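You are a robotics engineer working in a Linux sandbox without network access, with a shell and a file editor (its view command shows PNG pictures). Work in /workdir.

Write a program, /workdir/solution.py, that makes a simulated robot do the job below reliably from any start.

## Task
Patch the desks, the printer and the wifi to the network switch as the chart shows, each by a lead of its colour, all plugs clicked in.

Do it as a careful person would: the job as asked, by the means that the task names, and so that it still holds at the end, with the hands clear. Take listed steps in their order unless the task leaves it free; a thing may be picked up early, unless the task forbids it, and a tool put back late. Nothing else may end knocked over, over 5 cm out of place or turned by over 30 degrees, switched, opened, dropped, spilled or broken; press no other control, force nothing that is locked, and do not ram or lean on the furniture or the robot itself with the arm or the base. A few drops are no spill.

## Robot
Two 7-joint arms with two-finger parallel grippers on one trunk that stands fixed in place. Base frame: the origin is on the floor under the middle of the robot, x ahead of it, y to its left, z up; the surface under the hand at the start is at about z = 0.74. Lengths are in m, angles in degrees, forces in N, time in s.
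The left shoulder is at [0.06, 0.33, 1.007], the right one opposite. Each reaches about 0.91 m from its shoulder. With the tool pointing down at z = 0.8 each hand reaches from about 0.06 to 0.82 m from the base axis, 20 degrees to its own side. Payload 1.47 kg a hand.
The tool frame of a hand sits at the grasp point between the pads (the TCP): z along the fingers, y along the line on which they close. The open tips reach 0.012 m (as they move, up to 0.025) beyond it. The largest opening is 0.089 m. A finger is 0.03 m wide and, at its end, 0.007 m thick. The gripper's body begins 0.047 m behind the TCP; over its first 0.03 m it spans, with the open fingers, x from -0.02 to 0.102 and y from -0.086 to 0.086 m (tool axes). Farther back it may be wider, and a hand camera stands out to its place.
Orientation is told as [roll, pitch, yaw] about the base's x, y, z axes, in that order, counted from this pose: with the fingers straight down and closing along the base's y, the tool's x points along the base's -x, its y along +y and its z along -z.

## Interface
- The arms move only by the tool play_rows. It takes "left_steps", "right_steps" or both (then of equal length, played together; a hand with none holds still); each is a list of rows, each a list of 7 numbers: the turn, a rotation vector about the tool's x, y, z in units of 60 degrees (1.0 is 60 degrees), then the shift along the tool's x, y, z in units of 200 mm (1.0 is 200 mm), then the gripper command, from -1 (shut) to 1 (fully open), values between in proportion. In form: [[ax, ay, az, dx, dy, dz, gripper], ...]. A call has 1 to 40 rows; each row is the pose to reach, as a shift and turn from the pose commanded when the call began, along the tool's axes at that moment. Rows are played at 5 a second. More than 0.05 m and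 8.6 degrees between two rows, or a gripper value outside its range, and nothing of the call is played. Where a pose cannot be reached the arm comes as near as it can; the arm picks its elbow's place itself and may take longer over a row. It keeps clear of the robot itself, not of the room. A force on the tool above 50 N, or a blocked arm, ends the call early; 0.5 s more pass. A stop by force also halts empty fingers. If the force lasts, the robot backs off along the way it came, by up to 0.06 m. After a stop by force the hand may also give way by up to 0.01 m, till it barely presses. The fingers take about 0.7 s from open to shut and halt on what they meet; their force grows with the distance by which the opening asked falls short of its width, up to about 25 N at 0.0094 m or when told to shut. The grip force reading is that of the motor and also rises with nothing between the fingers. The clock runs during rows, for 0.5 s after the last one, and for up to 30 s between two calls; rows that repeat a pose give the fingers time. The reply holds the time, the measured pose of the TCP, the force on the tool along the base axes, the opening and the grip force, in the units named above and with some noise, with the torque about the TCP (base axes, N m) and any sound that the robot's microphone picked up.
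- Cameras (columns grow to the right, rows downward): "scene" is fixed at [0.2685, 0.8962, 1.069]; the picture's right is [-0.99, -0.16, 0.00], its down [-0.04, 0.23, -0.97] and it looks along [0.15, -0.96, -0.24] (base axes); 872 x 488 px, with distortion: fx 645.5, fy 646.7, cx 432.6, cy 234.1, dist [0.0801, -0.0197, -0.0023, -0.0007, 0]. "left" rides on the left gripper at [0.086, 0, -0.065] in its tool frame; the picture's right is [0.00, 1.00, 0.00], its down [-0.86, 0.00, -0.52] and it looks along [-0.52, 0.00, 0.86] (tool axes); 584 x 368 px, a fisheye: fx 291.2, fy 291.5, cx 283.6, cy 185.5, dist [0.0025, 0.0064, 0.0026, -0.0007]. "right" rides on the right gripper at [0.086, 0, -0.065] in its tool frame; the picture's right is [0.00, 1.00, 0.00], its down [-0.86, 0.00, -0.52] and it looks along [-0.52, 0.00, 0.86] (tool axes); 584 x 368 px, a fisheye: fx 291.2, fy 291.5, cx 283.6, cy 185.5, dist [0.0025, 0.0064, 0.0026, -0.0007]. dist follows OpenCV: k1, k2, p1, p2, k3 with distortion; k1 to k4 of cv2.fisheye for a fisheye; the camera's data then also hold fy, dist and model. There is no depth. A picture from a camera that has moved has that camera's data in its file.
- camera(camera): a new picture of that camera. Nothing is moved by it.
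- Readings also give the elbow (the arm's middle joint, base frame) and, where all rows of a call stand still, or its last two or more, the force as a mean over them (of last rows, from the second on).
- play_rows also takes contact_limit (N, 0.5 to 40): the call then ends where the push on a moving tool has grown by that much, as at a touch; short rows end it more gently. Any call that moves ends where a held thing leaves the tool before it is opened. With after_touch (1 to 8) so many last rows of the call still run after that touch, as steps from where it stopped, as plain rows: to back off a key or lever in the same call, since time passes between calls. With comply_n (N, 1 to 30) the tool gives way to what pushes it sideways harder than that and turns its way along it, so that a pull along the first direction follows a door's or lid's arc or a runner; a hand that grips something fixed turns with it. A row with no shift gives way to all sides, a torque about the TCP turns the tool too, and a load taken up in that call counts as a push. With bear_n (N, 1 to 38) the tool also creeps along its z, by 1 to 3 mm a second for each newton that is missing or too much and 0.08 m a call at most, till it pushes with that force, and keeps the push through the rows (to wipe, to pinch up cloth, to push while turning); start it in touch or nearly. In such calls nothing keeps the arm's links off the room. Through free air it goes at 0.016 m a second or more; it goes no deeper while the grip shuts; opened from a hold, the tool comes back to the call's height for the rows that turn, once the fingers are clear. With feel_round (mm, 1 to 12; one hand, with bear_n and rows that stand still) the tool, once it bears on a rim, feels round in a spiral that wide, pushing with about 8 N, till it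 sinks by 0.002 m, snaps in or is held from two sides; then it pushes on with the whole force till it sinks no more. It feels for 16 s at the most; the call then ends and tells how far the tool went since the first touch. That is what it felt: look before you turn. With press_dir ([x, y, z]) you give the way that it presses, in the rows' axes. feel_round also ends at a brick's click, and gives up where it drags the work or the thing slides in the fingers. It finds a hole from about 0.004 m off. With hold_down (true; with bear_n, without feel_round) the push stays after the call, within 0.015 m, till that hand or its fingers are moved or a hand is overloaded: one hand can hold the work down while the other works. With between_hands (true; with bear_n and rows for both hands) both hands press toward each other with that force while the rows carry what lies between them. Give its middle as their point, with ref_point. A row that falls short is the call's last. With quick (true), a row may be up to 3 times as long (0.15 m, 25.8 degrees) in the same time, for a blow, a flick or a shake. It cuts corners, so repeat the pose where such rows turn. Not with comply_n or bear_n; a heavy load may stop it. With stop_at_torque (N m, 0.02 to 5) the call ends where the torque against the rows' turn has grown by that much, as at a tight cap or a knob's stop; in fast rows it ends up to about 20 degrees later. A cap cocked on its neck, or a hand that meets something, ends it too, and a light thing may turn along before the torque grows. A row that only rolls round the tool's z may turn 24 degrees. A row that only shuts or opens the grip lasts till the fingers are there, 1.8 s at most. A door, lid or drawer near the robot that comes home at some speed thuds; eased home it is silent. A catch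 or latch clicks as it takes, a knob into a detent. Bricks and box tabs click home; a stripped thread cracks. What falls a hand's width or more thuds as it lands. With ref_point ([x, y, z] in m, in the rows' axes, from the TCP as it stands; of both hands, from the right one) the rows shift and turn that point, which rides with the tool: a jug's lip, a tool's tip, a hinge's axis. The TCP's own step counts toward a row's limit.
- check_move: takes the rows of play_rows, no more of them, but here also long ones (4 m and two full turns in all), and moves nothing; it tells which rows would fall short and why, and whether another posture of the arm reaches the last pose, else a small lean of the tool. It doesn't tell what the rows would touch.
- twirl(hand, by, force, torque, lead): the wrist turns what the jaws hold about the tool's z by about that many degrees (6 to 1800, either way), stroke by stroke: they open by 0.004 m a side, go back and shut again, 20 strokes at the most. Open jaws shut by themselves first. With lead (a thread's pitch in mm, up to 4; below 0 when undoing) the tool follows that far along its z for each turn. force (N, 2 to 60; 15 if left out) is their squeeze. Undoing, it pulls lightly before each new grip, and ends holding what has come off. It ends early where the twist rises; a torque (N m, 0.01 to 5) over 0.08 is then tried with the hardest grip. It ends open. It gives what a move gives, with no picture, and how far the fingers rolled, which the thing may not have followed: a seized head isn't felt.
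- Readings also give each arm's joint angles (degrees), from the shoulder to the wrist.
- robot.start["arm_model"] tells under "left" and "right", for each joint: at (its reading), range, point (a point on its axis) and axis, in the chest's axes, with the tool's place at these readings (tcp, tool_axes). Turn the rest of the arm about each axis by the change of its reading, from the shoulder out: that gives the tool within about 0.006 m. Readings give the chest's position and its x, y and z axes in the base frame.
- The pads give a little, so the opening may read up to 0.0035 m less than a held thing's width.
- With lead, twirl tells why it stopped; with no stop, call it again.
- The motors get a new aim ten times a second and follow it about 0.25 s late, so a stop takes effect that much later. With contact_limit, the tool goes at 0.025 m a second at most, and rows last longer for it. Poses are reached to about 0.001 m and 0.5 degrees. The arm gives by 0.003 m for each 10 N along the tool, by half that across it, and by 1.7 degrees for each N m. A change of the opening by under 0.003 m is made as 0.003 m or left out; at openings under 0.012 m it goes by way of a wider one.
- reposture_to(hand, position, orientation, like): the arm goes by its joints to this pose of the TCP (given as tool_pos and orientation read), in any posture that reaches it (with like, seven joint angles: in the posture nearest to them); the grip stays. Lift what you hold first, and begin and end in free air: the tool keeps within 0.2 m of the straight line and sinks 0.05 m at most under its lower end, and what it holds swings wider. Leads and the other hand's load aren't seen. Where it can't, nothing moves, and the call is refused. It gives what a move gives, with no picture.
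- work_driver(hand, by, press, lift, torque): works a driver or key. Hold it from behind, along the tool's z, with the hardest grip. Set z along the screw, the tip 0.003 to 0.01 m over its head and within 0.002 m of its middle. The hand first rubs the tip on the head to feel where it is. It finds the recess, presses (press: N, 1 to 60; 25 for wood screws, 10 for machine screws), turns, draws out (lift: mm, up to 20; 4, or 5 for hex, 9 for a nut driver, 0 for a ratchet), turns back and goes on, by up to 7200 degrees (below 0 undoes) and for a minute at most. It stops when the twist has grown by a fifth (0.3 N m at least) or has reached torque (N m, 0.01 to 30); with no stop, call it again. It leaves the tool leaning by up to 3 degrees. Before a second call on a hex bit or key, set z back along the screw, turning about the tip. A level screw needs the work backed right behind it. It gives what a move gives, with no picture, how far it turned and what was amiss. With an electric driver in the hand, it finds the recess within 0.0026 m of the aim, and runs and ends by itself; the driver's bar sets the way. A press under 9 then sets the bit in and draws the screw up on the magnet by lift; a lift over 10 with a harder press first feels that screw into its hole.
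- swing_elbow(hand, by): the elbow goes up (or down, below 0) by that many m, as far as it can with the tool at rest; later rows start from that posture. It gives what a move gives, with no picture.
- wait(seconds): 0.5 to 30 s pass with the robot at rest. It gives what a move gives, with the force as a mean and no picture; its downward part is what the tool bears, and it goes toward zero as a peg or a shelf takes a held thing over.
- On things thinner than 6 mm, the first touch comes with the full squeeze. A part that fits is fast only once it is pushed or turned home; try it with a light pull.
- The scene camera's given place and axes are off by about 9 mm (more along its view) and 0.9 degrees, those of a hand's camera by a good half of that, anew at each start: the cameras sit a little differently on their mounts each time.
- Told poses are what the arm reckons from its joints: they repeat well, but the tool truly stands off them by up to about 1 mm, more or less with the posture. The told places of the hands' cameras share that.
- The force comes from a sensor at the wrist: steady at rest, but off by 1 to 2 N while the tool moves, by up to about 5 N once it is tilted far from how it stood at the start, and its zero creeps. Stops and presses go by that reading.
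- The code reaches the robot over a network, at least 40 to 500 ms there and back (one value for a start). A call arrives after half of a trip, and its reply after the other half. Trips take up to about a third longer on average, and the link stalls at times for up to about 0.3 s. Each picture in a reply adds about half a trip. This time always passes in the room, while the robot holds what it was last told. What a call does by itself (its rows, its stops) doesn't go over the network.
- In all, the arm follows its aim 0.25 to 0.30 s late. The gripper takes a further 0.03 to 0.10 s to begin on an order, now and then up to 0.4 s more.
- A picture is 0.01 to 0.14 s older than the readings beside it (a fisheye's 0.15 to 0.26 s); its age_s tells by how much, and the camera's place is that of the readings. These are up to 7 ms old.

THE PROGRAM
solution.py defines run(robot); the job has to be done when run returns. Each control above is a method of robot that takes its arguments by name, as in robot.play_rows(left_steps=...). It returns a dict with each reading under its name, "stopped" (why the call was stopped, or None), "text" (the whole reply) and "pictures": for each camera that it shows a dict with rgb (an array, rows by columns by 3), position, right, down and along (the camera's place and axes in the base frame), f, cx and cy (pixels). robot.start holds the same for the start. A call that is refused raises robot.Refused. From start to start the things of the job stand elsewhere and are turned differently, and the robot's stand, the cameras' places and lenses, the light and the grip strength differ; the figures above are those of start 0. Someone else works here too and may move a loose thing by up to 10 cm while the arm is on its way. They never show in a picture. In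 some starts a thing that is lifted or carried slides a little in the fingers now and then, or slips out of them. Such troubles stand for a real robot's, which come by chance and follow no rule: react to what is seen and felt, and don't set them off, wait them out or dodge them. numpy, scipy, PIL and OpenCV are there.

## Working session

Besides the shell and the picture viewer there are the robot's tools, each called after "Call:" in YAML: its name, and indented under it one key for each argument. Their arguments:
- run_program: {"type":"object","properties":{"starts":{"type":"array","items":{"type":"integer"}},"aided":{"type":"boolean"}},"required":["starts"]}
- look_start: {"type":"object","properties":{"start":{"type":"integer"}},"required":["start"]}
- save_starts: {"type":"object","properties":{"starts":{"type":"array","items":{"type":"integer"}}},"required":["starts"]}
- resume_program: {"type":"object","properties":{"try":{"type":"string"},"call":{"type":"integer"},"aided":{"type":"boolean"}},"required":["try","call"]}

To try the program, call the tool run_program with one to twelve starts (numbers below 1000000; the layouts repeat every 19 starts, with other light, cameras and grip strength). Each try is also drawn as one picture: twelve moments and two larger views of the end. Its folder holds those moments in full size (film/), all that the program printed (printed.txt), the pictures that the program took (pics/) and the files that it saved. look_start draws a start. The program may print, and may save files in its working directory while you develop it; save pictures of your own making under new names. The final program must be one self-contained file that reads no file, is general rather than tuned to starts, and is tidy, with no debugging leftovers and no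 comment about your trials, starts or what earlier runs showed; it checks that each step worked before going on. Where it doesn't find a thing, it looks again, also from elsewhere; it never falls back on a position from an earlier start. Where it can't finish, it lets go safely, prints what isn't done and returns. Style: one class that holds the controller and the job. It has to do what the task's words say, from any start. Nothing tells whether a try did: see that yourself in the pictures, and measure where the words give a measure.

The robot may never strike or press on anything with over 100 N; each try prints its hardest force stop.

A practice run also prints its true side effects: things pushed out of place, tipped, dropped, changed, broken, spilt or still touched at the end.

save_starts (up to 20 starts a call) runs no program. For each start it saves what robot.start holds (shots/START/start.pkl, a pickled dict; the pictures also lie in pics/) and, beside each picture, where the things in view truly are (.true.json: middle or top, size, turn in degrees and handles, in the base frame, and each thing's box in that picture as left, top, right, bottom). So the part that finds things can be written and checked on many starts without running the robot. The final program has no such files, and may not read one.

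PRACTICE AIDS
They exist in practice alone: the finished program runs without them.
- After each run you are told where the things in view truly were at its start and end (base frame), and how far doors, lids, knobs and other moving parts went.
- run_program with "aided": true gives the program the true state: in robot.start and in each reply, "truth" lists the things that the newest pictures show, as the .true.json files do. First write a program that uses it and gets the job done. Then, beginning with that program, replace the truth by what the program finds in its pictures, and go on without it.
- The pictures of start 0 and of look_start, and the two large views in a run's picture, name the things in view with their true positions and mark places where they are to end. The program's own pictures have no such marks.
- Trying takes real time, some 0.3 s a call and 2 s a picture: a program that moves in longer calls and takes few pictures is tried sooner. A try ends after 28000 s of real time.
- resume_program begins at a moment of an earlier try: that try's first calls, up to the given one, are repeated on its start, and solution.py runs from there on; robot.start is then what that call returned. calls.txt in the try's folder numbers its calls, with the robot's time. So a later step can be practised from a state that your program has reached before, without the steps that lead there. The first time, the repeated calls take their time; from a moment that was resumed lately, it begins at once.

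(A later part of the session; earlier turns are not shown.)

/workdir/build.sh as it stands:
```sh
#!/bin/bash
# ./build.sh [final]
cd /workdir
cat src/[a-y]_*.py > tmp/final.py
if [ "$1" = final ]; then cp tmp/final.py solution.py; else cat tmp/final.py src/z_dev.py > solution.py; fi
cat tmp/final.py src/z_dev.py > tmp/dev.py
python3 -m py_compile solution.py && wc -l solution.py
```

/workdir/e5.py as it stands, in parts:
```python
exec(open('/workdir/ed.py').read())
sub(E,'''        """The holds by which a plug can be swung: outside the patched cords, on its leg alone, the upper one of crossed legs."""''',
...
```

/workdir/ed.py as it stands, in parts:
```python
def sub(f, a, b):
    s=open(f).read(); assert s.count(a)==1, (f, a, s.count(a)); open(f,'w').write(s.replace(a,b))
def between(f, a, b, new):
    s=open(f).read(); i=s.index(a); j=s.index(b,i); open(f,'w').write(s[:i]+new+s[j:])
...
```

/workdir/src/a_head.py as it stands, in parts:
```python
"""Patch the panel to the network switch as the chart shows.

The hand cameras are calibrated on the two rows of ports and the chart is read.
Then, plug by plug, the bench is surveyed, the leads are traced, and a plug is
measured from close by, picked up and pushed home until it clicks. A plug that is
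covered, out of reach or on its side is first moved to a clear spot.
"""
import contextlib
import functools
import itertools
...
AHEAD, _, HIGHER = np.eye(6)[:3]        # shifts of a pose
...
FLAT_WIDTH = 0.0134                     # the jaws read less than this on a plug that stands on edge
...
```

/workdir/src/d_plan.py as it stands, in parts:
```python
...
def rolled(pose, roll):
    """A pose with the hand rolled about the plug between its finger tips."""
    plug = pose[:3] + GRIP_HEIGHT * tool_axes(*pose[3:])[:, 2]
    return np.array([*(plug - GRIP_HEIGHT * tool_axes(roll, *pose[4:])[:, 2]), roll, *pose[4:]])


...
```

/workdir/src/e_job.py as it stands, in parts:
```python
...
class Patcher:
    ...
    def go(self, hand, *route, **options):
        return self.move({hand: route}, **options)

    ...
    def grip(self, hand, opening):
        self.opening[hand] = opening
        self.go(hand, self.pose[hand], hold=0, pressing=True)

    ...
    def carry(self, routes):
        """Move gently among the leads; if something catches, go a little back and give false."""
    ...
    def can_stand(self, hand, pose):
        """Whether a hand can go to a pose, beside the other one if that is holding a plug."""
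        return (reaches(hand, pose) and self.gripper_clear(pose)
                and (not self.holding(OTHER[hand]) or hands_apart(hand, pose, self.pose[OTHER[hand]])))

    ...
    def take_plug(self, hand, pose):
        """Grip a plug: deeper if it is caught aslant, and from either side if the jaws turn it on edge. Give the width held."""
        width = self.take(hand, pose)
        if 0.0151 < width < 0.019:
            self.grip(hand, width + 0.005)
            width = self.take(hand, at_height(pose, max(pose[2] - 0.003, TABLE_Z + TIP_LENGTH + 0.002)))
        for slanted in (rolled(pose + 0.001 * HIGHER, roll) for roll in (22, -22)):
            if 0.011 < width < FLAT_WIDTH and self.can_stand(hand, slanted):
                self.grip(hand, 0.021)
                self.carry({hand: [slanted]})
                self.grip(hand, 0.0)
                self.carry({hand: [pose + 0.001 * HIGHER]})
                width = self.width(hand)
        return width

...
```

```bash
cd /workdir && awk '/== step 14 /,/== step 15 /' runs/031_start124/out.txt | awk '/> take/,0' | cut -c1-230 | head -50; echo ------; awk '/== step 8 /,/== step 9 /' runs/031_start126/out.txt | awk '/> take/,0' | cut -c1-230 | head -70
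```

```text
  > take right [0.4224 0.2336 0.7712 0.0 0.0 29.0] 
      #825 t=1413.6 r n=17 cl=3 p=[0.4225, 0.2344, 0.7717] o=[-0.3, -0.3, 28.5] F=[0.0, -0.5, -0.4] w=0.0276 J=[53, 53, 7, 70, -8, 57, -147] ez=1.14
      #826 t=1414.7 r n=1 cl=None p=[0.4225, 0.2343, 0.7718] o=[0.2, -0.5, 28.5] F=[0.3, -0.1, -0.5] w=0.012 J=[52, 53, 8, 71, -7, 56, -148] ez=1.14
  < take 0.0120
      #827 t=1415.8 r n=1 cl=None p=[0.4226, 0.2343, 0.7718] o=[0.2, -0.5, 28.5] F=[0.2, 0.1, -0.5] w=0.0213 J=[52, 53, 8, 71, -7, 56, -148] ez=1.14
      #828 t=1417.3 r n=3 cl=4 p=[0.4268, 0.2249, 0.7708] o=[22.2, -0.1, 28.9] F=[0.6, 0.1, -0.6] w=0.0213 J=[34, 49, 22, 86, 7, 39, -166] ez=1.16
      #829 t=1418.3 r n=1 cl=None p=[0.4266, 0.226, 0.7726] o=[22.3, -0.2, 28.9] F=[0.1, 0.0, 2.2] w=0.0129 J=[34, 49, 22, 86, 7, 39, -166] ez=1.16
      #830 t=1419.7 r n=3 cl=4 p=[0.4216, 0.2318, 0.773] o=[11.9, 0.0, 29.3] F=[-0.8, 0.2, 0.3] w=0.0123 J=[43, 50, 16, 80, -1, 46, -156] ez=1.16 stopped in row 3 (right hand): the force on the tool changed by as much as was asked
      #831 t=1420.8 r n=2 cl=None p=[0.4298, 0.2237, 0.7727] o=[22.0, -0.4, 28.8] F=[-0.5, 0.2, 3.2] w=0.0123 J=[34, 49, 23, 86, 6, 39, -165] ez=1.16
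  > tip_over right 
      #832 t=1422.6 r n=3 cl=4 p=[0.4261, 0.2309, 0.7929] o=[0.0, 0.2, 28.7] F=[0.2, 0.2, -0.8] w=0.0123 J=[50, 52, 10, 70, -9, 60, -147] ez=1.15
      #833 t=1424.5 r n=5 cl=4 p=[0.431, 0.2207, 0.7919] o=[32.6, -0.6, 29.0] F=[0.1, -0.2, -1.2] w=0.0123 J=[21, 50, 35, 91, 9, 36, -173] ez=1.16
      #834 t=1426.4 r n=5 cl=4 p=[0.4361, 0.2124, 0.7815] o=[65.0, -0.3, 28.7] F=[0.1, 0.5, -1.0] w=0.0123 J=[-11, 91, 72, 92, -20, 34, -176] ez=0.99
      #835 t=1427.5 r n=1 cl=None p=[0.4359, 0.2126, 0.7814] o=[65.0, -0.3, 28.7] F=[0.0, 0.6, -0.7] w=0.03 J=[-11, 91, 72, 92, -20, 34, -176] ez=0.99
      #836 t=1430.2 r n=3 cl=4 p=[0.436, 0.2126, 0.8313] o=[65.0, -0.3, 28.8] F=[0.2, 0.5, -0.9] w=0.03 J=[-13, 90, 78, 94, -27, 37, -167] ez=0.99
      #837 t=1432.9 r n=6 cl=4 p=[0.4304, 0.2223, 0.855] o=[22.2, -0.4, 28.5] F=[0.1, 0.3, -0.4] w=0.03 J=[9, 58, 62, 84, -36, 54, -139] ez=1.14
  < tip_over None
      #838 t=1435.1 r n=1 cl=None p=[0.4296, 0.2235, 0.8552] o=[22.2, -0.4, 28.5] F=[0.2, 0.1, -0.6] w=0.0273 J=[9, 58, 62, 84, -36, 54, -139] ez=1.14
      #839 t=1436.0 r n=1 cl=4 p=[0.4295, 0.2236, 0.8554] o=[22.2, -0.5, 28.5] F=[0.1, 0.4, -0.6] w=0.0273 J=[9, 58, 62, 84, -36, 54, -139] ez=1.14
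  < pick False
  > lay_aside B () 
      #840 t=1437.5 l n=1 cl=None p=[0.3594, 0.4198, 1.0598] o=[-0.2, 0.2, 60.4] F=[0.5, -0.6, -0.3] w=0.0213 J=[-12, -33, -3, 131, -2, 81, -135] ez=1.28
      #841 t=1438.4 l n=1 cl=4 p=[0.3594, 0.4198, 1.0598] o=[-0.2, 0.2, 60.4] F=[0.6, -0.7, -0.1] w=0.0213 J=[-12, -33, -3, 131, -2, 81, -135] ez=1.28
      #842 t=1439.3 l n=1 cl=None p=[0.3594, 0.4198, 1.0598] o=[-0.2, 0.2, 60.4] F=[0.6, -0.7, -0.2] w=0.0213 J=[-12, -33, -3, 131, -2, 81, -135] ez=1.28
      #843 t=1440.4 l n=2 cl=None p=[0.3602, 0.4202, 1.0598] o=[0.2, -0.1, 59.8] F=[0.3, -0.6, -0.2] w=0.0213 J=[-12, -32, -3, 131, -2, 81, -135] ez=1.28
      #844 t=1441.5 r n=1 cl=None p=[0.4295, 0.2236, 0.8554] o=[22.2, -0.4, 28.5] F=[0.3, 0.3, -0.7] w=0.0213 J=[9, 58, 62, 84, -36, 54, -139] ez=1.14
      #845 t=1442.4 r n=1 cl=4 p=[0.4295, 0.2236, 0.8554] o=[22.2, -0.4, 28.5] F=[0.3, 0.3, -0.6] w=0.0213 J=[9, 58, 62, 84, -36, 54, -139] ez=1.14
      #846 t=1443.3 r n=1 cl=None p=[0.4293, 0.2233, 0.9003] o=[22.2, -0.5, 28.5] F=[0.2, -0.1, -0.9] w=0.0213 J=[8, 55, 64, 82, -33, 58, -139] ez=1.15
      #847 t=1447.3 r n=16 cl=None p=[0.3595, -0.4193, 1.0607] o=[0.0, -0.1, -60.1] F=[-0.1, 0.5, -0.5] w=0.0213 J=[-123, 57, 136, 128, -36, 98, -97] ez=1.20
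  < lay_aside None
== step 15 call 847 t=1447.3 real=2224 cpu=150 seated=14
------
  > take left [0.4030 -0.0767 0.7713 0.0 0.0 27.0] 
      #460 t=750.0 l n=17 cl=3 p=[0.4033, -0.0767, 0.7712] o=[0.0, 0.2, 27.1] F=[-0.2, -0.5, 0.1] w=0.0184 J=[23, 32, 28, 113, -22, 41, -88] ez=1.23
      #461 t=750.9 l n=1 cl=None p=[0.4032, -0.0767, 0.7712] o=[0.0, 0.2, 27.1] F=[-0.2, -0.2, -0.3] w=0.012 J=[23, 32, 28, 113, -22, 41, -88] ez=1.23
  < take 0.0120
      #462 t=751.9 l n=1 cl=None p=[0.4032, -0.0767, 0.7712] o=[0.0, 0.2, 27.1] F=[0.0, -0.3, -0.2] w=0.0208 J=[23, 32, 28, 113, -22, 40, -88] ez=1.23
      #463 t=753.1 l n=3 cl=4 p=[0.4066, -0.0849, 0.7708] o=[21.9, 0.1, 26.8] F=[-0.8, -0.6, -0.1] w=0.0208 J=[34, 48, 25, 83, -22, 76, -89] ez=1.17
      #464 t=754.1 l n=1 cl=None p=[0.4069, -0.0854, 0.7717] o=[21.9, 0.0, 26.8] F=[-0.4, -0.8, 3.3] w=0.0125 J=[34, 48, 25, 83, -22, 77, -89] ez=1.17
      #465 t=755.4 l n=3 cl=4 p=[0.4042, -0.0799, 0.7721] o=[7.3, 0.2, 26.7] F=[-0.8, -0.5, 1.7] w=0.012 J=[26, 36, 28, 104, -22, 53, -88] ez=1.22 stopped in row 3 (left hand): the force on the tool changed by as much as was asked
      #466 t=756.6 l n=3 cl=None p=[0.4074, -0.0853, 0.7716] o=[22.3, -0.3, 27.1] F=[-1.7, 1.6, 5.5] w=0.012 J=[34, 48, 25, 82, -22, 77, -88] ez=1.17
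      #467 t=758.0 l n=1 cl=None p=[0.4074, -0.0852, 0.7715] o=[22.2, -0.2, 27.1] F=[-0.6, -0.1, -0.1] w=0.0211 J=[34, 48, 25, 82, -22, 77, -88] ez=1.17
      #468 t=759.7 l n=6 cl=4 p=[0.4029, -0.0761, 0.7701] o=[-4.6, -0.1, 27.1] F=[-0.6, -0.4, -0.8] w=0.0211 J=[21, 30, 29, 118, -24, 33, -87] ez=1.24 stopped in row 5 (left hand): the force on the tool changed by as much as was a
      #469 t=761.4 l n=5 cl=None p=[0.4075, -0.0851, 0.7718] o=[22.6, -0.2, 27.2] F=[-0.7, -0.6, -0.3] w=0.0211 J=[34, 48, 26, 82, -22, 78, -88] ez=1.17
      #470 t=762.4 l n=1 cl=None p=[0.4077, -0.0861, 0.7739] o=[22.4, -0.3, 27.2] F=[-0.7, -1.0, 3.9] w=0.0 J=[34, 48, 26, 82, -22, 78, -88] ez=1.17
      #471 t=763.8 l n=3 cl=4 p=[0.4046, -0.0809, 0.7762] o=[3.8, -0.2, 27.0] F=[-0.3, -0.5, 0.6] w=0.0 J=[24, 34, 29, 108, -23, 48, -87] ez=1.22 stopped in row 3 (left hand): the force on the tool changed by as much as was asked;
      #472 t=765.2 l n=4 cl=None p=[0.4082, -0.0853, 0.7737] o=[22.6, 0.1, 27.5] F=[-0.3, -1.1, 3.9] w=0.0 J=[33, 48, 26, 81, -22, 78, -88] ez=1.17
      #473 t=766.2 l n=1 cl=None p=[0.4079, -0.0841, 0.7717] o=[22.6, 0.1, 27.5] F=[-0.9, -0.4, 0.0] w=0.0189 J=[33, 48, 26, 82, -22, 78, -88] ez=1.17
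      #474 t=770.0 l n=5 cl=4 p=[0.4083, -0.0846, 0.8534] o=[22.5, 0.1, 27.4] F=[-1.1, -0.4, 0.0] w=0.0189 J=[33, 42, 28, 78, -20, 87, -90] ez=1.19
  < pick False
  > lay_aside B () 
      #475 t=771.3 l n=1 cl=None p=[0.4082, -0.0846, 0.8532] o=[22.6, 0.1, 27.4] F=[-0.4, -0.7, 0.2] w=0.0221 J=[33, 42, 28, 78, -20, 87, -90] ez=1.19
      #476 t=772.0 l n=1 cl=4 p=[0.4084, -0.0847, 0.8543] o=[22.6, 0.1, 27.4] F=[-0.8, -0.2, -0.1] w=0.0221 J=[33, 42, 28, 78, -20, 87, -90] ez=1.19
      #477 t=773.1 l n=2 cl=None p=[0.4071, -0.0848, 0.9007] o=[22.5, 0.1, 27.4] F=[-0.7, -0.5, 0.1] w=0.0221 J=[33, 40, 28, 75, -19, 93, -91] ez=1.20
      #478 t=776.4 l n=13 cl=None p=[0.3601, 0.4205, 1.0607] o=[-0.1, -0.2, 59.9] F=[-0.2, -0.2, -0.1] w=0.0221 J=[-6, -33, -8, 131, -4, 81, -132] ez=1.28
      #479 t=777.4 r n=1 cl=None p=[0.3609, -0.4202, 1.0595] o=[-0.1, 0.2, -59.9] F=[0.3, -0.4, -0.2] w=0.0208 J=[-13, -32, -3, 131, -2, 81, -135] ez=1.28
      #480 t=778.1 r n=1 cl=4 p=[0.3609, -0.4202, 1.0595] o=[-0.1, 0.2, -59.9] F=[0.0, -0.6, 0.0] w=0.0208 J=[-13, -32, -3, 131, -2, 81, -135] ez=1.28
      #481 t=778.9 r n=1 cl=None p=[0.3609, -0.4202, 1.0595] o=[-0.1, 0.2, -59.9] F=[0.3, -0.5, -0.3] w=0.0208 J=[-13, -32, -3, 131, -2, 81, -135] ez=1.28
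      #482 t=779.9 r n=2 cl=None p=[0.3602, -0.4209, 1.0595] o=[-0.1, 0.2, -59.9] F=[0.3, -0.3, -0.4] w=0.0208 J=[-13, -32, -3, 131, -2, 81, -135] ez=1.28
  < lay_aside None
== step 9 call 482 t=779.9 real=1369 cpu=114 seated=8
```

```bash
cd /workdir && for r in runs/031_*; do awk -v r=$r '/== step/{st=$3} /< take 0.01[12]/{print r, st, $0; f=12} f>0{f--; if ($0 ~ /#/) print "    ", $4,$5,$6,$7,$8,$9,$10,$11,$12,$13,$14,$15}' $r/out.txt; done | cut -c1-150 | head -120
```

```text
runs/031_start124 14   < take 0.0120
     n=1 cl=None p=[0.4226, 0.2343, 0.7718] o=[0.2, -0.5, 28.5] F=[0.2, 0.1, -0.5] w=0.0213
     n=3 cl=4 p=[0.4268, 0.2249, 0.7708] o=[22.2, -0.1, 28.9] F=[0.6, 0.1, -0.6] w=0.0213
     n=1 cl=None p=[0.4266, 0.226, 0.7726] o=[22.3, -0.2, 28.9] F=[0.1, 0.0, 2.2] w=0.0129
     n=3 cl=4 p=[0.4216, 0.2318, 0.773] o=[11.9, 0.0, 29.3] F=[-0.8, 0.2, 0.3] w=0.0123
     n=2 cl=None p=[0.4298, 0.2237, 0.7727] o=[22.0, -0.4, 28.8] F=[-0.5, 0.2, 3.2] w=0.0123
     n=3 cl=4 p=[0.4261, 0.2309, 0.7929] o=[0.0, 0.2, 28.7] F=[0.2, 0.2, -0.8] w=0.0123
     n=5 cl=4 p=[0.431, 0.2207, 0.7919] o=[32.6, -0.6, 29.0] F=[0.1, -0.2, -1.2] w=0.0123
     n=5 cl=4 p=[0.4361, 0.2124, 0.7815] o=[65.0, -0.3, 28.7] F=[0.1, 0.5, -1.0] w=0.0123
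     n=1 cl=None p=[0.4359, 0.2126, 0.7814] o=[65.0, -0.3, 28.7] F=[0.0, 0.6, -0.7] w=0.03
     n=3 cl=4 p=[0.436, 0.2126, 0.8313] o=[65.0, -0.3, 28.8] F=[0.2, 0.5, -0.9] w=0.03
runs/031_start126 8   < take 0.0120
     n=1 cl=None p=[0.4032, -0.0767, 0.7712] o=[0.0, 0.2, 27.1] F=[0.0, -0.3, -0.2] w=0.0208
     n=3 cl=4 p=[0.4066, -0.0849, 0.7708] o=[21.9, 0.1, 26.8] F=[-0.8, -0.6, -0.1] w=0.0208
     n=1 cl=None p=[0.4069, -0.0854, 0.7717] o=[21.9, 0.0, 26.8] F=[-0.4, -0.8, 3.3] w=0.0125
     n=3 cl=4 p=[0.4042, -0.0799, 0.7721] o=[7.3, 0.2, 26.7] F=[-0.8, -0.5, 1.7] w=0.012
     n=3 cl=None p=[0.4074, -0.0853, 0.7716] o=[22.3, -0.3, 27.1] F=[-1.7, 1.6, 5.5] w=0.012
     n=1 cl=None p=[0.4074, -0.0852, 0.7715] o=[22.2, -0.2, 27.1] F=[-0.6, -0.1, -0.1] w=0.0211
     n=6 cl=4 p=[0.4029, -0.0761, 0.7701] o=[-4.6, -0.1, 27.1] F=[-0.6, -0.4, -0.8] w=0.0211
     n=5 cl=None p=[0.4075, -0.0851, 0.7718] o=[22.6, -0.2, 27.2] F=[-0.7, -0.6, -0.3] w=0.0211
     n=1 cl=None p=[0.4077, -0.0861, 0.7739] o=[22.4, -0.3, 27.2] F=[-0.7, -1.0, 3.9] w=0.0
     n=3 cl=4 p=[0.4046, -0.0809, 0.7762] o=[3.8, -0.2, 27.0] F=[-0.3, -0.5, 0.6] w=0.0
     n=4 cl=None p=[0.4082, -0.0853, 0.7737] o=[22.6, 0.1, 27.5] F=[-0.3, -1.1, 3.9] w=0.0
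```

```bash
cd /workdir && cat > tmp/e.py <<'EOF'
exec(open('/workdir/ed.py').read())
sub(E, """        for slanted in (rolled(pose + 0.001 * HIGHER, roll) for roll in (22, -22)):
            if 0.011 < width < FLAT_WIDTH and self.can_stand(hand, slanted):
                self.grip(hand, 0.021)
                self.carry({hand: [slanted]})
                self.grip(hand, 0.0)
                self.carry({hand: [pose + 0.001 * HIGHER]})
                width = self.width(hand)
""", """        upright = pose + 0.0015 * HIGHER
        for slanted in (rolled(upright, 22), rolled(upright, -22)):
            if 0.011 < width < FLAT_WIDTH and self.can_stand(hand, slanted):
                for opening, stop in ((0.021, slanted), (0.0, upright)):
                    self.grip(hand, opening)
                    self.go(hand, stop, step=0.008, hold=0, contact_limit=10)
                width = self.width(hand)
""")
between(A, '"""Patch the panel', 'import contextlib', '''"""Patch the panel to the network switch as the chart shows.

The hand cameras are calibrated on the two rows of ports, and the chart is read.
Then the bench is mapped before every step, the leads are traced, and the topmost
one is lifted by both plugs, one in each hand. Each plug is pushed into its port
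until it clicks. A lead that is covered, woven with another or out of reach is
first drawn back by its bend, or has one of its plugs swung round.
"""
''')
EOF
cat ed.py; python3 tmp/e.py; head -14 src/a_head.py; cat src/b_chart.py
```

```text
def sub(f, a, b):
    s=open(f).read(); assert s.count(a)==1, (f, a, s.count(a)); open(f,'w').write(s.replace(a,b))
def between(f, a, b, new):
    s=open(f).read(); i=s.index(a); j=s.index(b,i); open(f,'w').write(s[:i]+new+s[j:])
A,B,C,D,E,Z=['/workdir/src/'+n+'.py' for n in ('a_head','b_chart','c_leads','d_plan','e_job','z_dev')]
"""Patch the panel to the network switch as the chart shows.

The hand cameras are calibrated on the two rows of ports, and the chart is read.
Then the bench is mapped before every step, the leads are traced, and the topmost
one is lifted by both plugs, one in each hand. Each plug is pushed into its port
until it clicks. A lead that is covered, woven with another or out of reach is
first drawn back by its bend, or has one of its plugs swung round.
"""
import contextlib
import functools
import itertools
from types import SimpleNamespace

import cv2


# ---------------------------------------------------------------- colours and the chart

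def colour_shares(rgb, white):
    """For each pixel, how fully it has each of the leads' colours."""
    red, green, blue = np.moveaxis(cv2.GaussianBlur(rgb, (0, 0), 0.6) / white.astype(np.float32), -1, 0)
    most, least = np.maximum(np.maximum(red, green), blue), np.minimum(np.minimum(red, green), blue)
    hue = np.degrees(np.arctan2(0.866 * (green - blue), red - 0.5 * (green + blue)))
    nearest = np.abs(wrap(hue[..., None] - np.array([218, 135, 46, 0], np.float32))).argmin(-1)
    share = (most - least) / (most + 0.25) / np.array([0.56, 0.46, 0.72, 0.64], np.float32)[nearest]
    return np.eye(len(COLOURS), dtype=np.float32)[nearest] * share[..., None]


def glyph(patch):
    """Dark print on a light ground, centred and scaled so that prints can be compared."""
    ground, ink = np.percentile(patch, 75), np.percentile(patch, 1)
    dark = np.clip((ground - patch) / max(ground - ink, 1.0), 0, 1).astype(np.float32)
    moments = cv2.moments(np.clip(dark - 0.35, 0, 1))
    mass = moments["m00"] + 1e-6
    scale = np.sqrt((moments["mu20"] + moments["mu02"]) / mass + 1e-6) / 14
    placing = np.array([[scale, 0, moments["m10"] / mass - 32 * scale], [0, scale, moments["m01"] / mass - 32 * scale]])
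    dark = cv2.warpAffine(dark, placing, (64, 64), flags=cv2.INTER_LINEAR | cv2.WARP_INVERSE_MAP)
    dark = cv2.GaussianBlur(dark, (0, 0), 1.0) - cv2.GaussianBlur(dark, (0, 0), 5.0)
    return dark.ravel() / (np.linalg.norm(dark) + 1e-6)


def port_labels(views, box, kind):
    """The label over each port of a box, as most of the views show it."""
    right, down = np.arange(-0.0137, 0.0138, 0.0003)[None], np.arange(-0.031, -0.013, 0.0003)[:, None]
    sign = 1 if kind == "panel" else -1
    labels = np.median([[glyph(sign * brightness(view, port_place(box, port, right, down))) for port in range(PORTS)]
                        for view in views], axis=0)
    return labels / np.linalg.norm(labels, axis=1, keepdims=True)


def read_chart(view, middle, labels):
    """The chart's rows, each a colour and a port on each box; none if it is not clear."""
    y, z = np.meshgrid(0.3 - 0.001 * np.arange(600), 0.5 - 0.001 * np.arange(420))
    sheet = lookup(view.rgb, project(view, middle + np.stack([0.145 + 0.13 * z, y, z], -1)))
    shades = sheet[..., :2].mean(-1)
    shares = colour_shares(sheet, np.median(sheet[shades > np.percentile(shades, 60)], axis=0))
    bars = []
    for colour in range(len(COLOURS)):
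        solid = cv2.morphologyEx(np.uint8(shares[..., colour] > 0.48), cv2.MORPH_CLOSE, np.ones((1, 121), np.uint8))
        _, _, sizes, centres = cv2.connectedComponentsWithStats(cv2.morphologyEx(solid, cv2.MORPH_OPEN, np.ones((7, 7), np.uint8)))
        bars += [(*centre, size[2], colour) for size, centre in zip(sizes[1:], centres[1:]) if size[2] > 100 and size[3] < 40]
    if len(bars) != PORTS:
        return []
    pitch = np.ptp([bar[1] for bar in bars]) / (PORTS - 1)
    ports = {}
    for kind, place, half in (("panel", -0.79, 0.26), ("switch", 0.79, 0.1)):
        prints = np.array([glyph(cv2.getRectSubPix(shades, (round(2 * half * width), round(0.88 * pitch)), (x + place * width, row)))
                           for x, row, width, _ in bars])
        likeness = prints @ labels[kind].T
        ports[kind] = linear_sum_assignment(-likeness)[1]
        own = likeness[:, ports[kind]].diagonal()
        losses = own[:, None] - likeness[:, ports[kind]]
        if own.min() < 0.4 or (losses + losses.T + np.eye(PORTS)).min() < 0.03:      # two rows might be swapped
            return []
    return [SimpleNamespace(colour=bar[3], ports={kind: int(ports[kind][k]) for kind in ports}, seated=set())
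            for k, bar in enumerate(bars)]
```

```bash
cd /workdir && cat src/c_leads.py
```

```text
# ---------------------------------------------------------------- the bench

def outline_mask(view, corners, margin):
    """The pixels covered by the convex body with these corners."""
    edges = [np.linspace(a, b, 7) for a, b in itertools.combinations(corners, 2)]
    hull = cv2.convexHull(np.int32(project(view, np.concatenate(edges))))
    mask = cv2.fillConvexPoly(np.zeros(view.rgb.shape[:2], np.uint8), hull, 1)
    return cv2.dilate(mask, np.ones((2 * margin + 1,) * 2, np.uint8)) > 0


def add_layers(view, boxes, middle, tool):
    """Note in a view the leads' colours, what the fingers do not hide, and where the boxes are."""
    rows, columns = np.indices(view.rgb.shape[:2])
    seen = np.hypot(columns - view.middle[0], rows - view.middle[1]) < 0.95 * view.focal[0]
    for side in (1, -1):
        finger = lattice([-0.016, 0.016], side * (view.opening / 2 + np.array([0, 0.012])), [TIP_LENGTH, -0.05])
        link = lattice([-0.016, 0.016], side * (view.opening / 2 + np.array([0, 0.05])), [-0.02, -0.06])
        for part in (finger, link):
            seen &= ~outline_mask(view, tool[:3] + part @ tool_axes(*tool[3:]).T, 6)
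    corners = lattice([0, BOX_SIZE[0]], [-BOX_SIZE[1] / 2, BOX_SIZE[1] / 2], [-PORT_HEIGHT, BOX_SIZE[2] - PORT_HEIGHT])
    panel, switch = (outline_mask(view, boxes[kind][:3] + corners, 1) for kind in ("panel", "switch"))
    bench = project(view, middle + lattice(np.arange(-0.33, 0, 0.005), np.arange(-0.42, 0.42, 0.005), [0.0]))
    table = lookup(view.rgb, bench[lookup(np.float32(seen), bench) > 0.9])
    greyness = table.min(1) / (table.max(1) + 1)
    shares = colour_shares(view.rgb, np.median(table[greyness > 0.85 * np.percentile(greyness, 75)], axis=0))
    shares[switch, 0] = (shares[switch, 0] - 0.35).clip(0) * 1.5       # the switch is dark blue itself
    view.shares = shares.astype(np.float32)
    view.widened = cv2.dilate(view.shares.sum(-1), np.ones((3, 3), np.uint8))
    view.sight = np.dstack([seen, panel | switch]).astype(np.float32)
    view.boxes_middle = middle
    view.boxes_end = (boxes["panel"][1] - boxes["switch"][1] + BOX_SIZE[1]) / 2
    return view


def colours_at(view, points):
    """The leads' colours that a view shows at points, and whether it can see these."""
    pixels = project(view, points)
    sight = lookup(view.sight, pixels)
    clear = (points[..., 0] < view.boxes_middle[0]) | (sight[..., 1] < 0.01)
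    aside = view.centre[1] - view.boxes_middle[1]
    if abs(aside) > view.boxes_end:
        clear |= np.sign(aside) * (points[..., 1] - view.boxes_middle[1]) > view.boxes_end - 0.008
    return lookup(view.shares, pixels), clear & (sight[..., 0] > 0.99)


def steep_part(view, points):
    """The indices of the points that a view looks down on steeply."""
    sight = points - view.centre
    return np.flatnonzero(np.hypot(sight[:, 0], sight[:, 1]) < -1.35 * sight[:, 2])


def carve(views, points):
    """How surely each colour of lead is at the points: no view may show bare ground there.

    A far view may be a pixel off, and a cord looks paler in it.
    """
    filled, count = np.ones(len(points), np.float32), np.zeros(len(points), np.uint8)
    total = np.zeros((len(points), len(COLOURS)), np.float32)
    live = np.arange(len(points))
    for view in views:
        live = live[filled[live] > 0.05]
        part = live[steep_part(view, points[live])]
        if len(part):
            colours, seen = colours_at(view, points[part])
            distance = np.linalg.norm(points[part] - view.centre, axis=1)
            far = np.interp(distance, [0.32, 0.37], [0, 1])
            shown = (1 - far) * colours.sum(-1) + far * distance / 0.35 * lookup(view.widened, project(view, points[part]))
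            part = part[seen]
            filled[part] = np.minimum(filled[part], ((shown[seen] - 0.15) / 0.35).clip(0, 1))
            total[part] += colours[seen]
            count[part] += 1
    total *= (filled * (count >= 2) / (total.sum(-1) + 1e-6))[:, None]
    return total


def ghosts(views, points, colours):
    """Which carved points are mere crossings of sight lines: in every view a lower lead lies behind them."""
    ghostly = np.ones(len(points), bool)
    for view in views:
        part = steep_part(view, points)
        if len(part):
            part = part[colours_at(view, points[part])[1]]
            columns, rows = np.int32(project(view, points[part]).round()).T
            shown = view.shares[rows, columns].argmax(-1)
            solid = colours[part, shown] > 0.3
            lowest = np.full(view.rgb.shape[:2], np.inf, np.float32)
            np.minimum.at(lowest, (rows[solid], columns[solid]), points[part[solid], 2])
            ghostly[part] &= cv2.erode(lowest, np.ones((3, 3), np.uint8))[rows, columns] < points[part, 2] - 0.017
    return ghostly


def map_bench(views, middle, arcs):
    """The leads over the table, as a grid of x, y, height and colour, with a plan of the patched ones' zone."""
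    low, cell, shape = middle + [-0.40, -0.45, 0.0025], np.array([0.002, 0.002, 0.004]), (250, 450, 15)
    points = np.float32(low) + np.float32(cell) * np.indices(shape, np.float32).reshape(3, -1).T
    colours = np.concatenate([carve(views, slab) for slab in np.array_split(points, 25)])
    carved = np.flatnonzero(colours.sum(-1) > 0.05)
    colours[carved[ghosts(views, points[carved], colours[carved])]] = 0
    grid = colours.reshape(*shape, len(COLOURS))
    bench = SimpleNamespace(low=low, cell=cell, grid=grid, filled=grid.sum(-1), plans=grid.max(2), low_plans=grid[:, :, :4].max(2),
                            views=views, edge=middle[0] - TABLE_DEPTH, end=middle[1] + TABLE_END)
    bench.off_arcs = distances(bench, zone_plan(bench, arcs))
    return bench


def plan_cells(bench, points):
    """The cells under points, as OpenCV draws them."""
    return np.int32(np.round((points[:, :2] - bench.low[:2]) / bench.cell[:2]))[:, ::-1]


def zone_plan(bench, outlines):
    """A plan that is one inside these outlines."""
    plan = np.zeros(bench.filled.shape[:2], np.uint8)
    for outline in outlines:
        cv2.fillPoly(plan, [plan_cells(bench, outline)], 1)
    return plan


def distances(bench, taken):
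    """For each place on a plan, the distance to the nearest one that is taken."""
    return np.minimum(cv2.distanceTransform(np.uint8(taken == 0), cv2.DIST_L2, 3) * np.float32(bench.cell[0]), 1)


def filled_at(bench, points, colour=None):
    """How surely a lead, of this colour or of any, is at each of the points."""
    places = np.moveaxis((points - bench.low) / bench.cell, -1, 0)
    return map_coordinates(bench.filled if colour is None else bench.grid[..., colour], places, order=1, mode="grid-constant")


def plan_at(bench, plan, points):
    """A plan of the bench, read under points or at its rim next to them."""
    cells = (points[..., :2] - bench.low[:2]) / bench.cell[:2]
    return lookup(plan, cells.clip(0, np.array(plan.shape[:2]) - 1)[..., ::-1])


# ---------------------------------------------------------------- plugs

def plug_axes(poses):
    """A plug's forward, left and up; a pose is its body's middle and its roll, pitch and heading."""
    return Rotation.from_euler("xyz", poses[..., 3:], degrees=True).as_matrix()


@functools.cache
def plug_probes():
    """Spots on the edges of a plug's body, the edges' ways, and weighted spots along its middle."""
    spots, runs = [], []
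    for run, count in enumerate((6, 4, 2)):
        for signs in itertools.product((-1.0, 1.0), repeat=2):
            spots += [np.insert(signs, run, along) for along in np.linspace(-0.75, 0.75, count)]
            runs += [np.eye(3)[run]] * count
    body = lattice([-0.008, 0, 0.008], [-0.003, 0.003], [0.0])
    boot = lattice([-0.018, -0.022, -0.026, -0.030], [0.0], [0.0])
    nose = lattice([0.019, 0.022], [-0.003, 0.003], [0.0])
    return np.array(spots), np.array(runs), np.vstack([body, boot, nose]), np.repeat([1 / 6, 1 / 4, -1 / 4], [6, 4, 4])


def plug_scores(views, colour, poses):
    """How well plugs at these poses fill a colour's outlines in the views, up to 1."""
    spots, runs, core, core_weights = plug_probes()
    outward = spots * (1 - runs)
    bands = np.resize([0.002, 0.0008], len(spots))[:, None]
    axes, centres = plug_axes(poses), poses[:, None, :3]
    total, weight = 0.0, 0.0
    for view in views:
        camera = (view.centre - centres) @ axes
        on_outline = ((outward * camera > BODY / 2) & (outward < [1, 2, 2])).sum(-1) == 1      # the nose hides the front
        normal = np.cross(runs, camera)
        normal *= (np.sign((normal * outward).sum(-1)) / (np.linalg.norm(normal, axis=-1) + 1e-9))[..., None]
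        local = np.concatenate([spots * BODY / 2 - bands * normal, spots * BODY / 2 + bands * normal,
                                np.broadcast_to(core, (len(poses), *core.shape))], axis=1)
        colours, seen = colours_at(view, centres + local @ axes.transpose(0, 2, 1))
        inside, outside, middle = np.split((2.5 * colours[..., colour] - 0.8).clip(0, 1), [len(spots), 2 * len(spots)], axis=1)
        contrast = ((inside - outside) * on_outline).sum(1) / np.maximum(on_outline.sum(1), 1)
        usable = seen.all(1) * (0.1 / np.linalg.norm(view.centre - centres[:, 0], axis=1)) ** 2
        total, weight = total + usable * (0.6 * contrast + 0.2 * middle @ core_weights), weight + usable
    return total / (weight + 1e-9)


def fit_plug(views, colour, pose, spread, rounds):
    """Refine a plug's pose by drawing poses around the best ones, in the nearest views that show it."""
    around = pose[:3] + lattice([-0.02, 0.02], [-0.02, 0.02], [0.0])
    views = sorted(views, key=lambda view: np.linalg.norm(view.centre - pose[:3]) - 0.2 * colours_at(view, around)[1].mean())[:4]
    draw = np.random.default_rng(0)
    spread = spread * np.array([0.002, 0.002, 0.002, 0, 5, 7])
    for _ in range(rounds):
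        poses = pose + spread * draw.standard_normal((72, 6))
        poses[0] = pose
        poses[:, 2] = np.maximum(poses[:, 2], TABLE_Z - 0.0005 + np.abs(plug_axes(poses)[:, 2]) @ BODY / 2)
        best = poses[np.argsort(-plug_scores(views, colour, poses))[:9]]
        pose, spread = best.mean(0), 0.35 * spread + 0.75 * best.std(0)
    return SimpleNamespace(colour=colour, pose=pose, score=plug_scores(views, colour, pose[None])[0])


def plug_in_hand(view, tool, grasp):
    """Correct a grasp's record of its plug by where the body and the nose are seen to end.

    The camera looks along the plug from above: a nose that is lower seems shorter.
    """
    along = np.arange(0, 0.035, 0.0001)
    strip = lattice(-grasp.ahead - along, np.linspace(-0.004, 0.004, 9), [grasp.below - BODY[2] / 2])
    colours = lookup(view.rgb, project(view, tool[:3] + strip @ tool_axes(*tool[3:]).T)).reshape(len(along), -1, 3).mean(1)
    tint = colours / (colours.sum(1, keepdims=True) + 1) - 1 / 3
    body = tint[:40].mean(0)
    change = np.linalg.norm(gaussian_filter1d(colours, 5, axis=0, order=1), axis=1)
    front = along[np.argmax(tint @ body < 0.5 * body @ body)]
    front = along[np.argmax(change * (np.abs(along - front) < 0.0025))]
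    tip = along[np.argmax(change * (np.abs(along - front - 0.0095) < 0.006))]
    grasp.pitch = (0.0093 - tip + front) / 0.00042
    miss = front - BODY[0] / 2 + 0.00026 * grasp.pitch
    grasp.ahead, grasp.below = grasp.ahead + 0.45 * miss, grasp.below - 0.4 * miss


def overlap(plug, other):
    """Whether two poses are too close for two plugs."""
    return np.all(np.abs((other[:3] - plug[:3]) @ plug_axes(plug * [1, 1, 1, 0, 1, 1])) < [0.028, 0.0085, 0.012])


def solid_plug(bench, colour, pose, spread, rounds):
    """A fitted plug whose score is lessened by the share of its body that is seen to be empty."""
    plug = fit_plug(bench.views, colour, pose, spread, rounds)
    body = lattice([-0.008, 0, 0.008], [-0.004, 0, 0.004], [-0.003, 0.003])
    plug.score *= min(filled_at(bench, plug.pose[:3] + body @ plug_axes(plug.pose).T).mean() / 0.85, 1) ** 2
    return plug


def find_plugs(bench, colour, count, seated):
    """The likeliest loose plugs of a colour, at most so many, given the seated plugs' poses."""
    offsets = lattice(*[bench.cell[0] * np.arange(-15, 16)] * 2)
    headings = np.arange(-180, 180, 15)
    layers = np.ascontiguousarray(bench.grid[:, :, 1::2, colour])
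    matches, levels = [], []
    for heading in headings:
        along, across = offsets @ direction(heading)[:2], np.abs(offsets @ direction(heading + 90)[:2])
        parts = (((np.abs(along) < 0.012) & (across < 0.0065), 1.0), ((along < -0.014) & (across < 0.0022), 0.25),
                 ((along > 0.016) & (along < 0.026) & (across < 0.0065), -0.4),
                 ((np.abs(along) < 0.022) & (np.abs(across - 0.011) < 0.002), -0.3))
        match = cv2.filter2D(layers, -1, sum(weight * part / part.sum() for part, weight in parts).reshape(31, 31))
        matches.append(match.max(-1))
        levels.append(np.uint8(1 + 2 * match.argmax(-1)))
    matches = np.array(matches)
    rough = []
    while len(rough) < 4 * count + 4 and matches.max() > 0.45:
        turn, i, j = np.unravel_index(matches.argmax(), matches.shape)
        matches[np.abs(wrap(headings - headings[turn])) < 50, max(i - 5, 0):i + 6, max(j - 5, 0):j + 7] = 0
        pose = np.array([*(bench.low + bench.cell * [i, j, levels[turn][i, j]]), 0, 0, headings[turn]])
        if not any(overlap(other, pose) for other in seated):
            rough.append(solid_plug(bench, colour, pose, 1.0, 2))
    plugs = []
    for plug in sorted(rough, key=lambda plug: -plug.score):
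        if len(plugs) <= count and not any(overlap(other.pose, plug.pose) for other in plugs):
            plug = solid_plug(bench, colour, plug.pose, 0.7, 4)
            if plug.score > 0.25 and not any(overlap(other, plug.pose) for other in seated + [p.pose for p in plugs]):
                plugs.append(plug)
    return sorted(plugs, key=lambda plug: -plug.score)[:count]


# ---------------------------------------------------------------- cords

def trace_cord(bench, colour, start, heading):
    """Follow a cord for about half its length, keeping many guesses.

    Gives, for the last few steps, the guesses' paths, headings and costs. A cord that starts on
    the table is not sought up among the patched ones, and one that hangs over the edge may not show.
    """
    plans = bench.plans
    if start[2] < TABLE_Z + 0.012:
        plans = np.where(bench.off_arcs[..., None] < 0.025, bench.low_plans, plans)
    plan = cv2.GaussianBlur(np.maximum(plans[..., colour], 0.5 * plans.max(-1)), (0, 0), 0.7) * 1.15
    plan = np.pad(plan[1:-1, 1:-1], 1)
    turns = np.array([0, 6, -6, 14, -14, 25, -25, 40, -40, 60, -60])
    paths, headings, costs = start[None, None, :2], np.array([heading]), np.zeros(1)
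    half = round(CORD_LENGTH / 2 / CORD_STEP)
    guesses = []
    for step in range(half + 2):
        parents = np.repeat(np.arange(len(costs)), len(turns))
        headings = (headings[:, None] + turns).ravel()
        strides = CORD_STEP * np.column_stack([np.cos(np.radians(headings)), np.sin(np.radians(headings))])
        ends = paths[parents, -1] + strides
        shown = (plan_at(bench, plan, ends) + plan_at(bench, plan, ends - strides / 2)) / 2
        shown = np.maximum(shown, 0.6 * (ends[:, 0] < bench.edge))
        stiffness = 0.8 if step < half - 9 else 0.2
        costs = (costs[:, None] + stiffness * (turns / 30) ** 2).ravel() + 1 - shown.clip(0, 1)
        order = np.argsort(costs)
        cells = np.column_stack([ends / 0.003, headings / 20]).round()[order] @ [1e6, 1e3, 1]
        kept = order[np.sort(np.unique(cells, return_index=True)[1])[:400]]
        paths, headings, costs = np.concatenate([paths[parents[kept]], ends[kept, None]], axis=1), headings[kept], costs[kept]
        if step >= half - 3:
            guesses += zip(paths[:200], headings, costs + 0.3 * (half - step))
    return guesses


def trace_from(bench, plug):
    return trace_cord(bench, plug.colour, plug.pose[:3] - BOOT_END * plug_axes(plug.pose)[:, 0], plug.pose[5] + 180)


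def join_cords(first, second):
    """The cost of two traces being the halves of one cord, and the two halves."""
    (ends, headings, costs), (other_ends, other_headings, other_costs) = (
        map(np.array, zip(*[(path[-1], heading, cost) for path, heading, cost in guesses])) for guesses in (first, second))
    gaps = np.hypot(ends[:, None, 0] - other_ends[:, 0], ends[:, None, 1] - other_ends[:, 1])
    total = costs[:, None] + other_costs + gaps / 0.004 + 2 * (1 + np.cos(np.radians(headings[:, None] - other_headings)))
    i, j = np.unravel_index(total.argmin(), total.shape)
    return total[i, j], first[i][0], second[j][0]


def pairings(items):
    """All ways to pair some of the items."""
    if len(items) < 2:
        return [[]]
    first, *rest = items
    return pairings(rest) + [[(first, other), *pairs] for other in rest for pairs in pairings([k for k in rest if k != other])]


def pair_plugs(bench, plugs, complete):
    """The pairs among a colour's plugs that share a cord, and whether each is beyond doubt.

    Each paired plug gets its half of the cord. If no plug is missing, a poorly seen cord will do.
    """
    traces = [trace_from(bench, plug) for plug in plugs]
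    joins = {(i, j): join_cords(traces[i], traces[j]) for i, j in itertools.combinations(range(len(plugs)), 2)}
    ranked = sorted((sum(min(joins[pair][0], 60) - (80 if complete else 28) for pair in pairs), pairs)
                    for pairs in pairings(range(len(plugs))))
    for i, j in ranked[0][1]:
        plugs[i].cord, plugs[j].cord = joins[i, j][1:]
        yield plugs[i], plugs[j], next(cost for cost, pairs in ranked if (i, j) not in pairs) > ranked[0][0] + 4


def retraces(path, leads):
    """Whether most of a path runs along the cord of one of these leads."""
    return any(np.mean(np.linalg.norm(path[:, None] - lead.cord, axis=-1).min(1) < 0.004) > 0.75 for lead in leads)


def guess_end(bench, colour, apex, start, heading, leads):
    """A guess of the plug that a cord leads to from its bend; none if the cord is lost or is one of these leads'."""
    path, _, cost = min(trace_cord(bench, colour, np.array([*start, TABLE_Z]), heading), key=lambda guess: guess[2])
    path = path[:np.linalg.norm(path - apex, axis=1).argmax() + 1]
    if cost < 15 and len(path) > 24 and path[-1, 0] > bench.edge and not retraces(path, leads):
        return SimpleNamespace(colour=colour, pose=np.array([*path[-1], TABLE_Z, 0, 0, heading_of(path[-1] - path[-4])]),
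                               score=0, cord=np.vstack([path[-3:0:-1], apex]))
    return None


def find_stray(bench, colour, leads):
    """Find a further lead, whose plugs do not show, by its bend; give guesses of the plugs, or none."""
    plan = bench.low_plans[..., colour].copy()
    plan -= cv2.dilate(cv2.erode(plan, np.ones((4, 4), np.uint8)), np.ones((6, 6), np.uint8))       # plugs
    for lead in leads:
        cv2.polylines(plan, [plan_cells(bench, lead.cord)], False, 0, 5)
    offsets = lattice(*[bench.cell[0] * np.arange(-25, 26)] * 2)
    bends = []
    for heading, radius in itertools.product(range(-180, 180, 15), (0.007, 0.011, 0.016, 0.023)):
        along, across = offsets @ direction(heading)[:2], offsets @ direction(heading + 90)[:2]
        off = np.hypot(np.minimum(along, 0), across) - radius
        parts = (((np.abs(off) < 0.0015) & (along < 0), 0.6), ((np.abs(off) < 0.002) & (np.abs(along - 0.015) < 0.015), 0.4),
                 ((np.abs(np.abs(off) - 0.007) < 0.0015) & (along < 0), -0.6))
        match = cv2.filter2D(plan.clip(0), -1, sum(weight * part / part.sum() for part, weight in parts).reshape(51, 51))
        bends.append((match.max(), heading, radius, np.unravel_index(match.argmax(), match.shape)))
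    for match, heading, radius, cell in sorted(bends, reverse=True)[:8]:
        apex = (bench.low + bench.cell * [*cell, 0] - radius * direction(heading))[:2]
        plugs = [guess_end(bench, colour, apex, apex + 0.76 * radius * direction(heading + side * 67)[:2], heading + side * 45, leads)
                 for side in (1, -1)]
        if match > 0.3 and all(plugs) and np.linalg.norm(plugs[0].pose[:2] - plugs[1].pose[:2]) < 0.13:
            return plugs
    return []


def find_half(bench, plugs, leads):
    """Follow the cord of a plug that has no partner round its bend; give the plug and a guess of the other, or none."""
    for plug in plugs:
        if not hasattr(plug, "cord"):
            path, heading, cost = min(trace_from(bench, plug), key=lambda guess: guess[2])
            if (plug.score > 0.55 or cost < 15) and not retraces(path, leads):
                plug.cord = path
                return [plug, guess_end(bench, plug.colour, path[-1], path[-1], heading, leads) or plug]
    return []


def cord_heights(bench, colour, path):
    """The height of a cord along a path; not a number where it does not show."""
    heights = bench.low[2] + bench.cell[2] * np.arange(bench.filled.shape[2])
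    columns = filled_at(bench, np.stack(np.broadcast_arrays(path[:, :1], path[:, 1:], heights), -1), colour) ** 3
    return np.where(columns.max(1) > 0.06, columns @ heights / (columns.sum(1) + 1e-9), np.nan)


def crossing_places(path, other):
    """The pairs of indices at which two paths cross, in order along the first."""
    def straddles(a, b):
        runs, offsets = np.diff(a, axis=0)[:, None], b - a[:-1, None]
        return np.diff(runs[..., 0] * offsets[..., 1] > runs[..., 1] * offsets[..., 0], axis=1)

    return np.argwhere(straddles(path, other) & straddles(other, path).T)


def crossings(bench, lead, other, end=None):
    """Where two leads, or two legs, clearly cross: the index along each, and whether the first is the lower.

    The upper cord lies higher, and its colour runs on unbroken.
    """
    gaps = np.linalg.norm(lead.cord[:end, None] - other.cord[:end], axis=-1)
    distinct = 0.008 if lead.colour == other.colour else 0
    found = []
    for place in crossing_places(lead.cord[:end], other.cord[:end]):
        heights = []
        for part, apart, k in zip((lead, other), (gaps.min(1), gaps.min(0)), place):
            beside = [i for i in np.argsort(np.abs(np.arange(len(apart)) - k - 0.5)) if apart[i] > distinct][:4] or [k]
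            height = np.nan_to_num(cord_heights(bench, part.colour, part.cord[beside]), nan=TABLE_Z).mean()
            through = part.cord[max(k - 1, 0):k + 3]
            unbroken = plan_at(bench, bench.plans, np.linspace(through[:-1], through[1:], 4))[..., part.colour].min()
            heights.append(height + 0.0065 * unbroken * (not distinct))
        if abs(heights[0] - heights[1]) > 0.0011:
            found.append((*place, heights[0] < heights[1]))
    return found


def underneath(crossed):
    return sum(lower for _, _, lower in crossed)


def essential(crossed):
    """The crossings but for those where a cord runs along another, over it and back."""
    kept = []
    for i, j, lower in crossed:
        if (kept and kept[-1][2] == lower and abs(i - kept[-1][0] - abs(j - kept[-1][1])) <= 3
                and all(below == lower for _, k, below in crossed if (k - j) * (k - kept[-1][1]) < 0)):
            kept.pop()
        else:
            kept.append((i, j, lower))
    return kept


def weave(crossed):
    """By how many crossings two leads are woven together; by none if one can be lifted off the other."""
    kept = essential(crossed)
    return len(kept) if 0 < underneath(kept) < len(kept) else 0


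def spread_of(poses, bend):
    """The angle from a lead's right plug to its left one, seen from its bend."""
    left, right = (heading_of(pose[:2] - bend) for pose in poses)
    return wrap(left - right)


def make_lead(plug, other, sure):
    """A loose lead, with a plug for each hand and its line from the left plug to the right one."""
    bend = (plug.cord[-1] + other.cord[-1]) / 2
    ends = (plug, other) if spread_of([plug.pose, other.pose], bend) > 0 else (other, plug)
    left, right = (np.vstack([end.cord[0] + np.outer(CORD_STEP * np.arange(6, 0, -1), direction(end.pose[5])[:2]), end.cord])
                   for end in ends)
    return SimpleNamespace(colour=plug.colour, bend=bend, cord=np.vstack([left, right[::-1]]), sure=sure, job=None,
                           plugs=dict(zip(HANDS, ends)))
```

```bash
cd /workdir && ./build.sh && cp -r src old/src_032
```

```text
1906 solution.py
```

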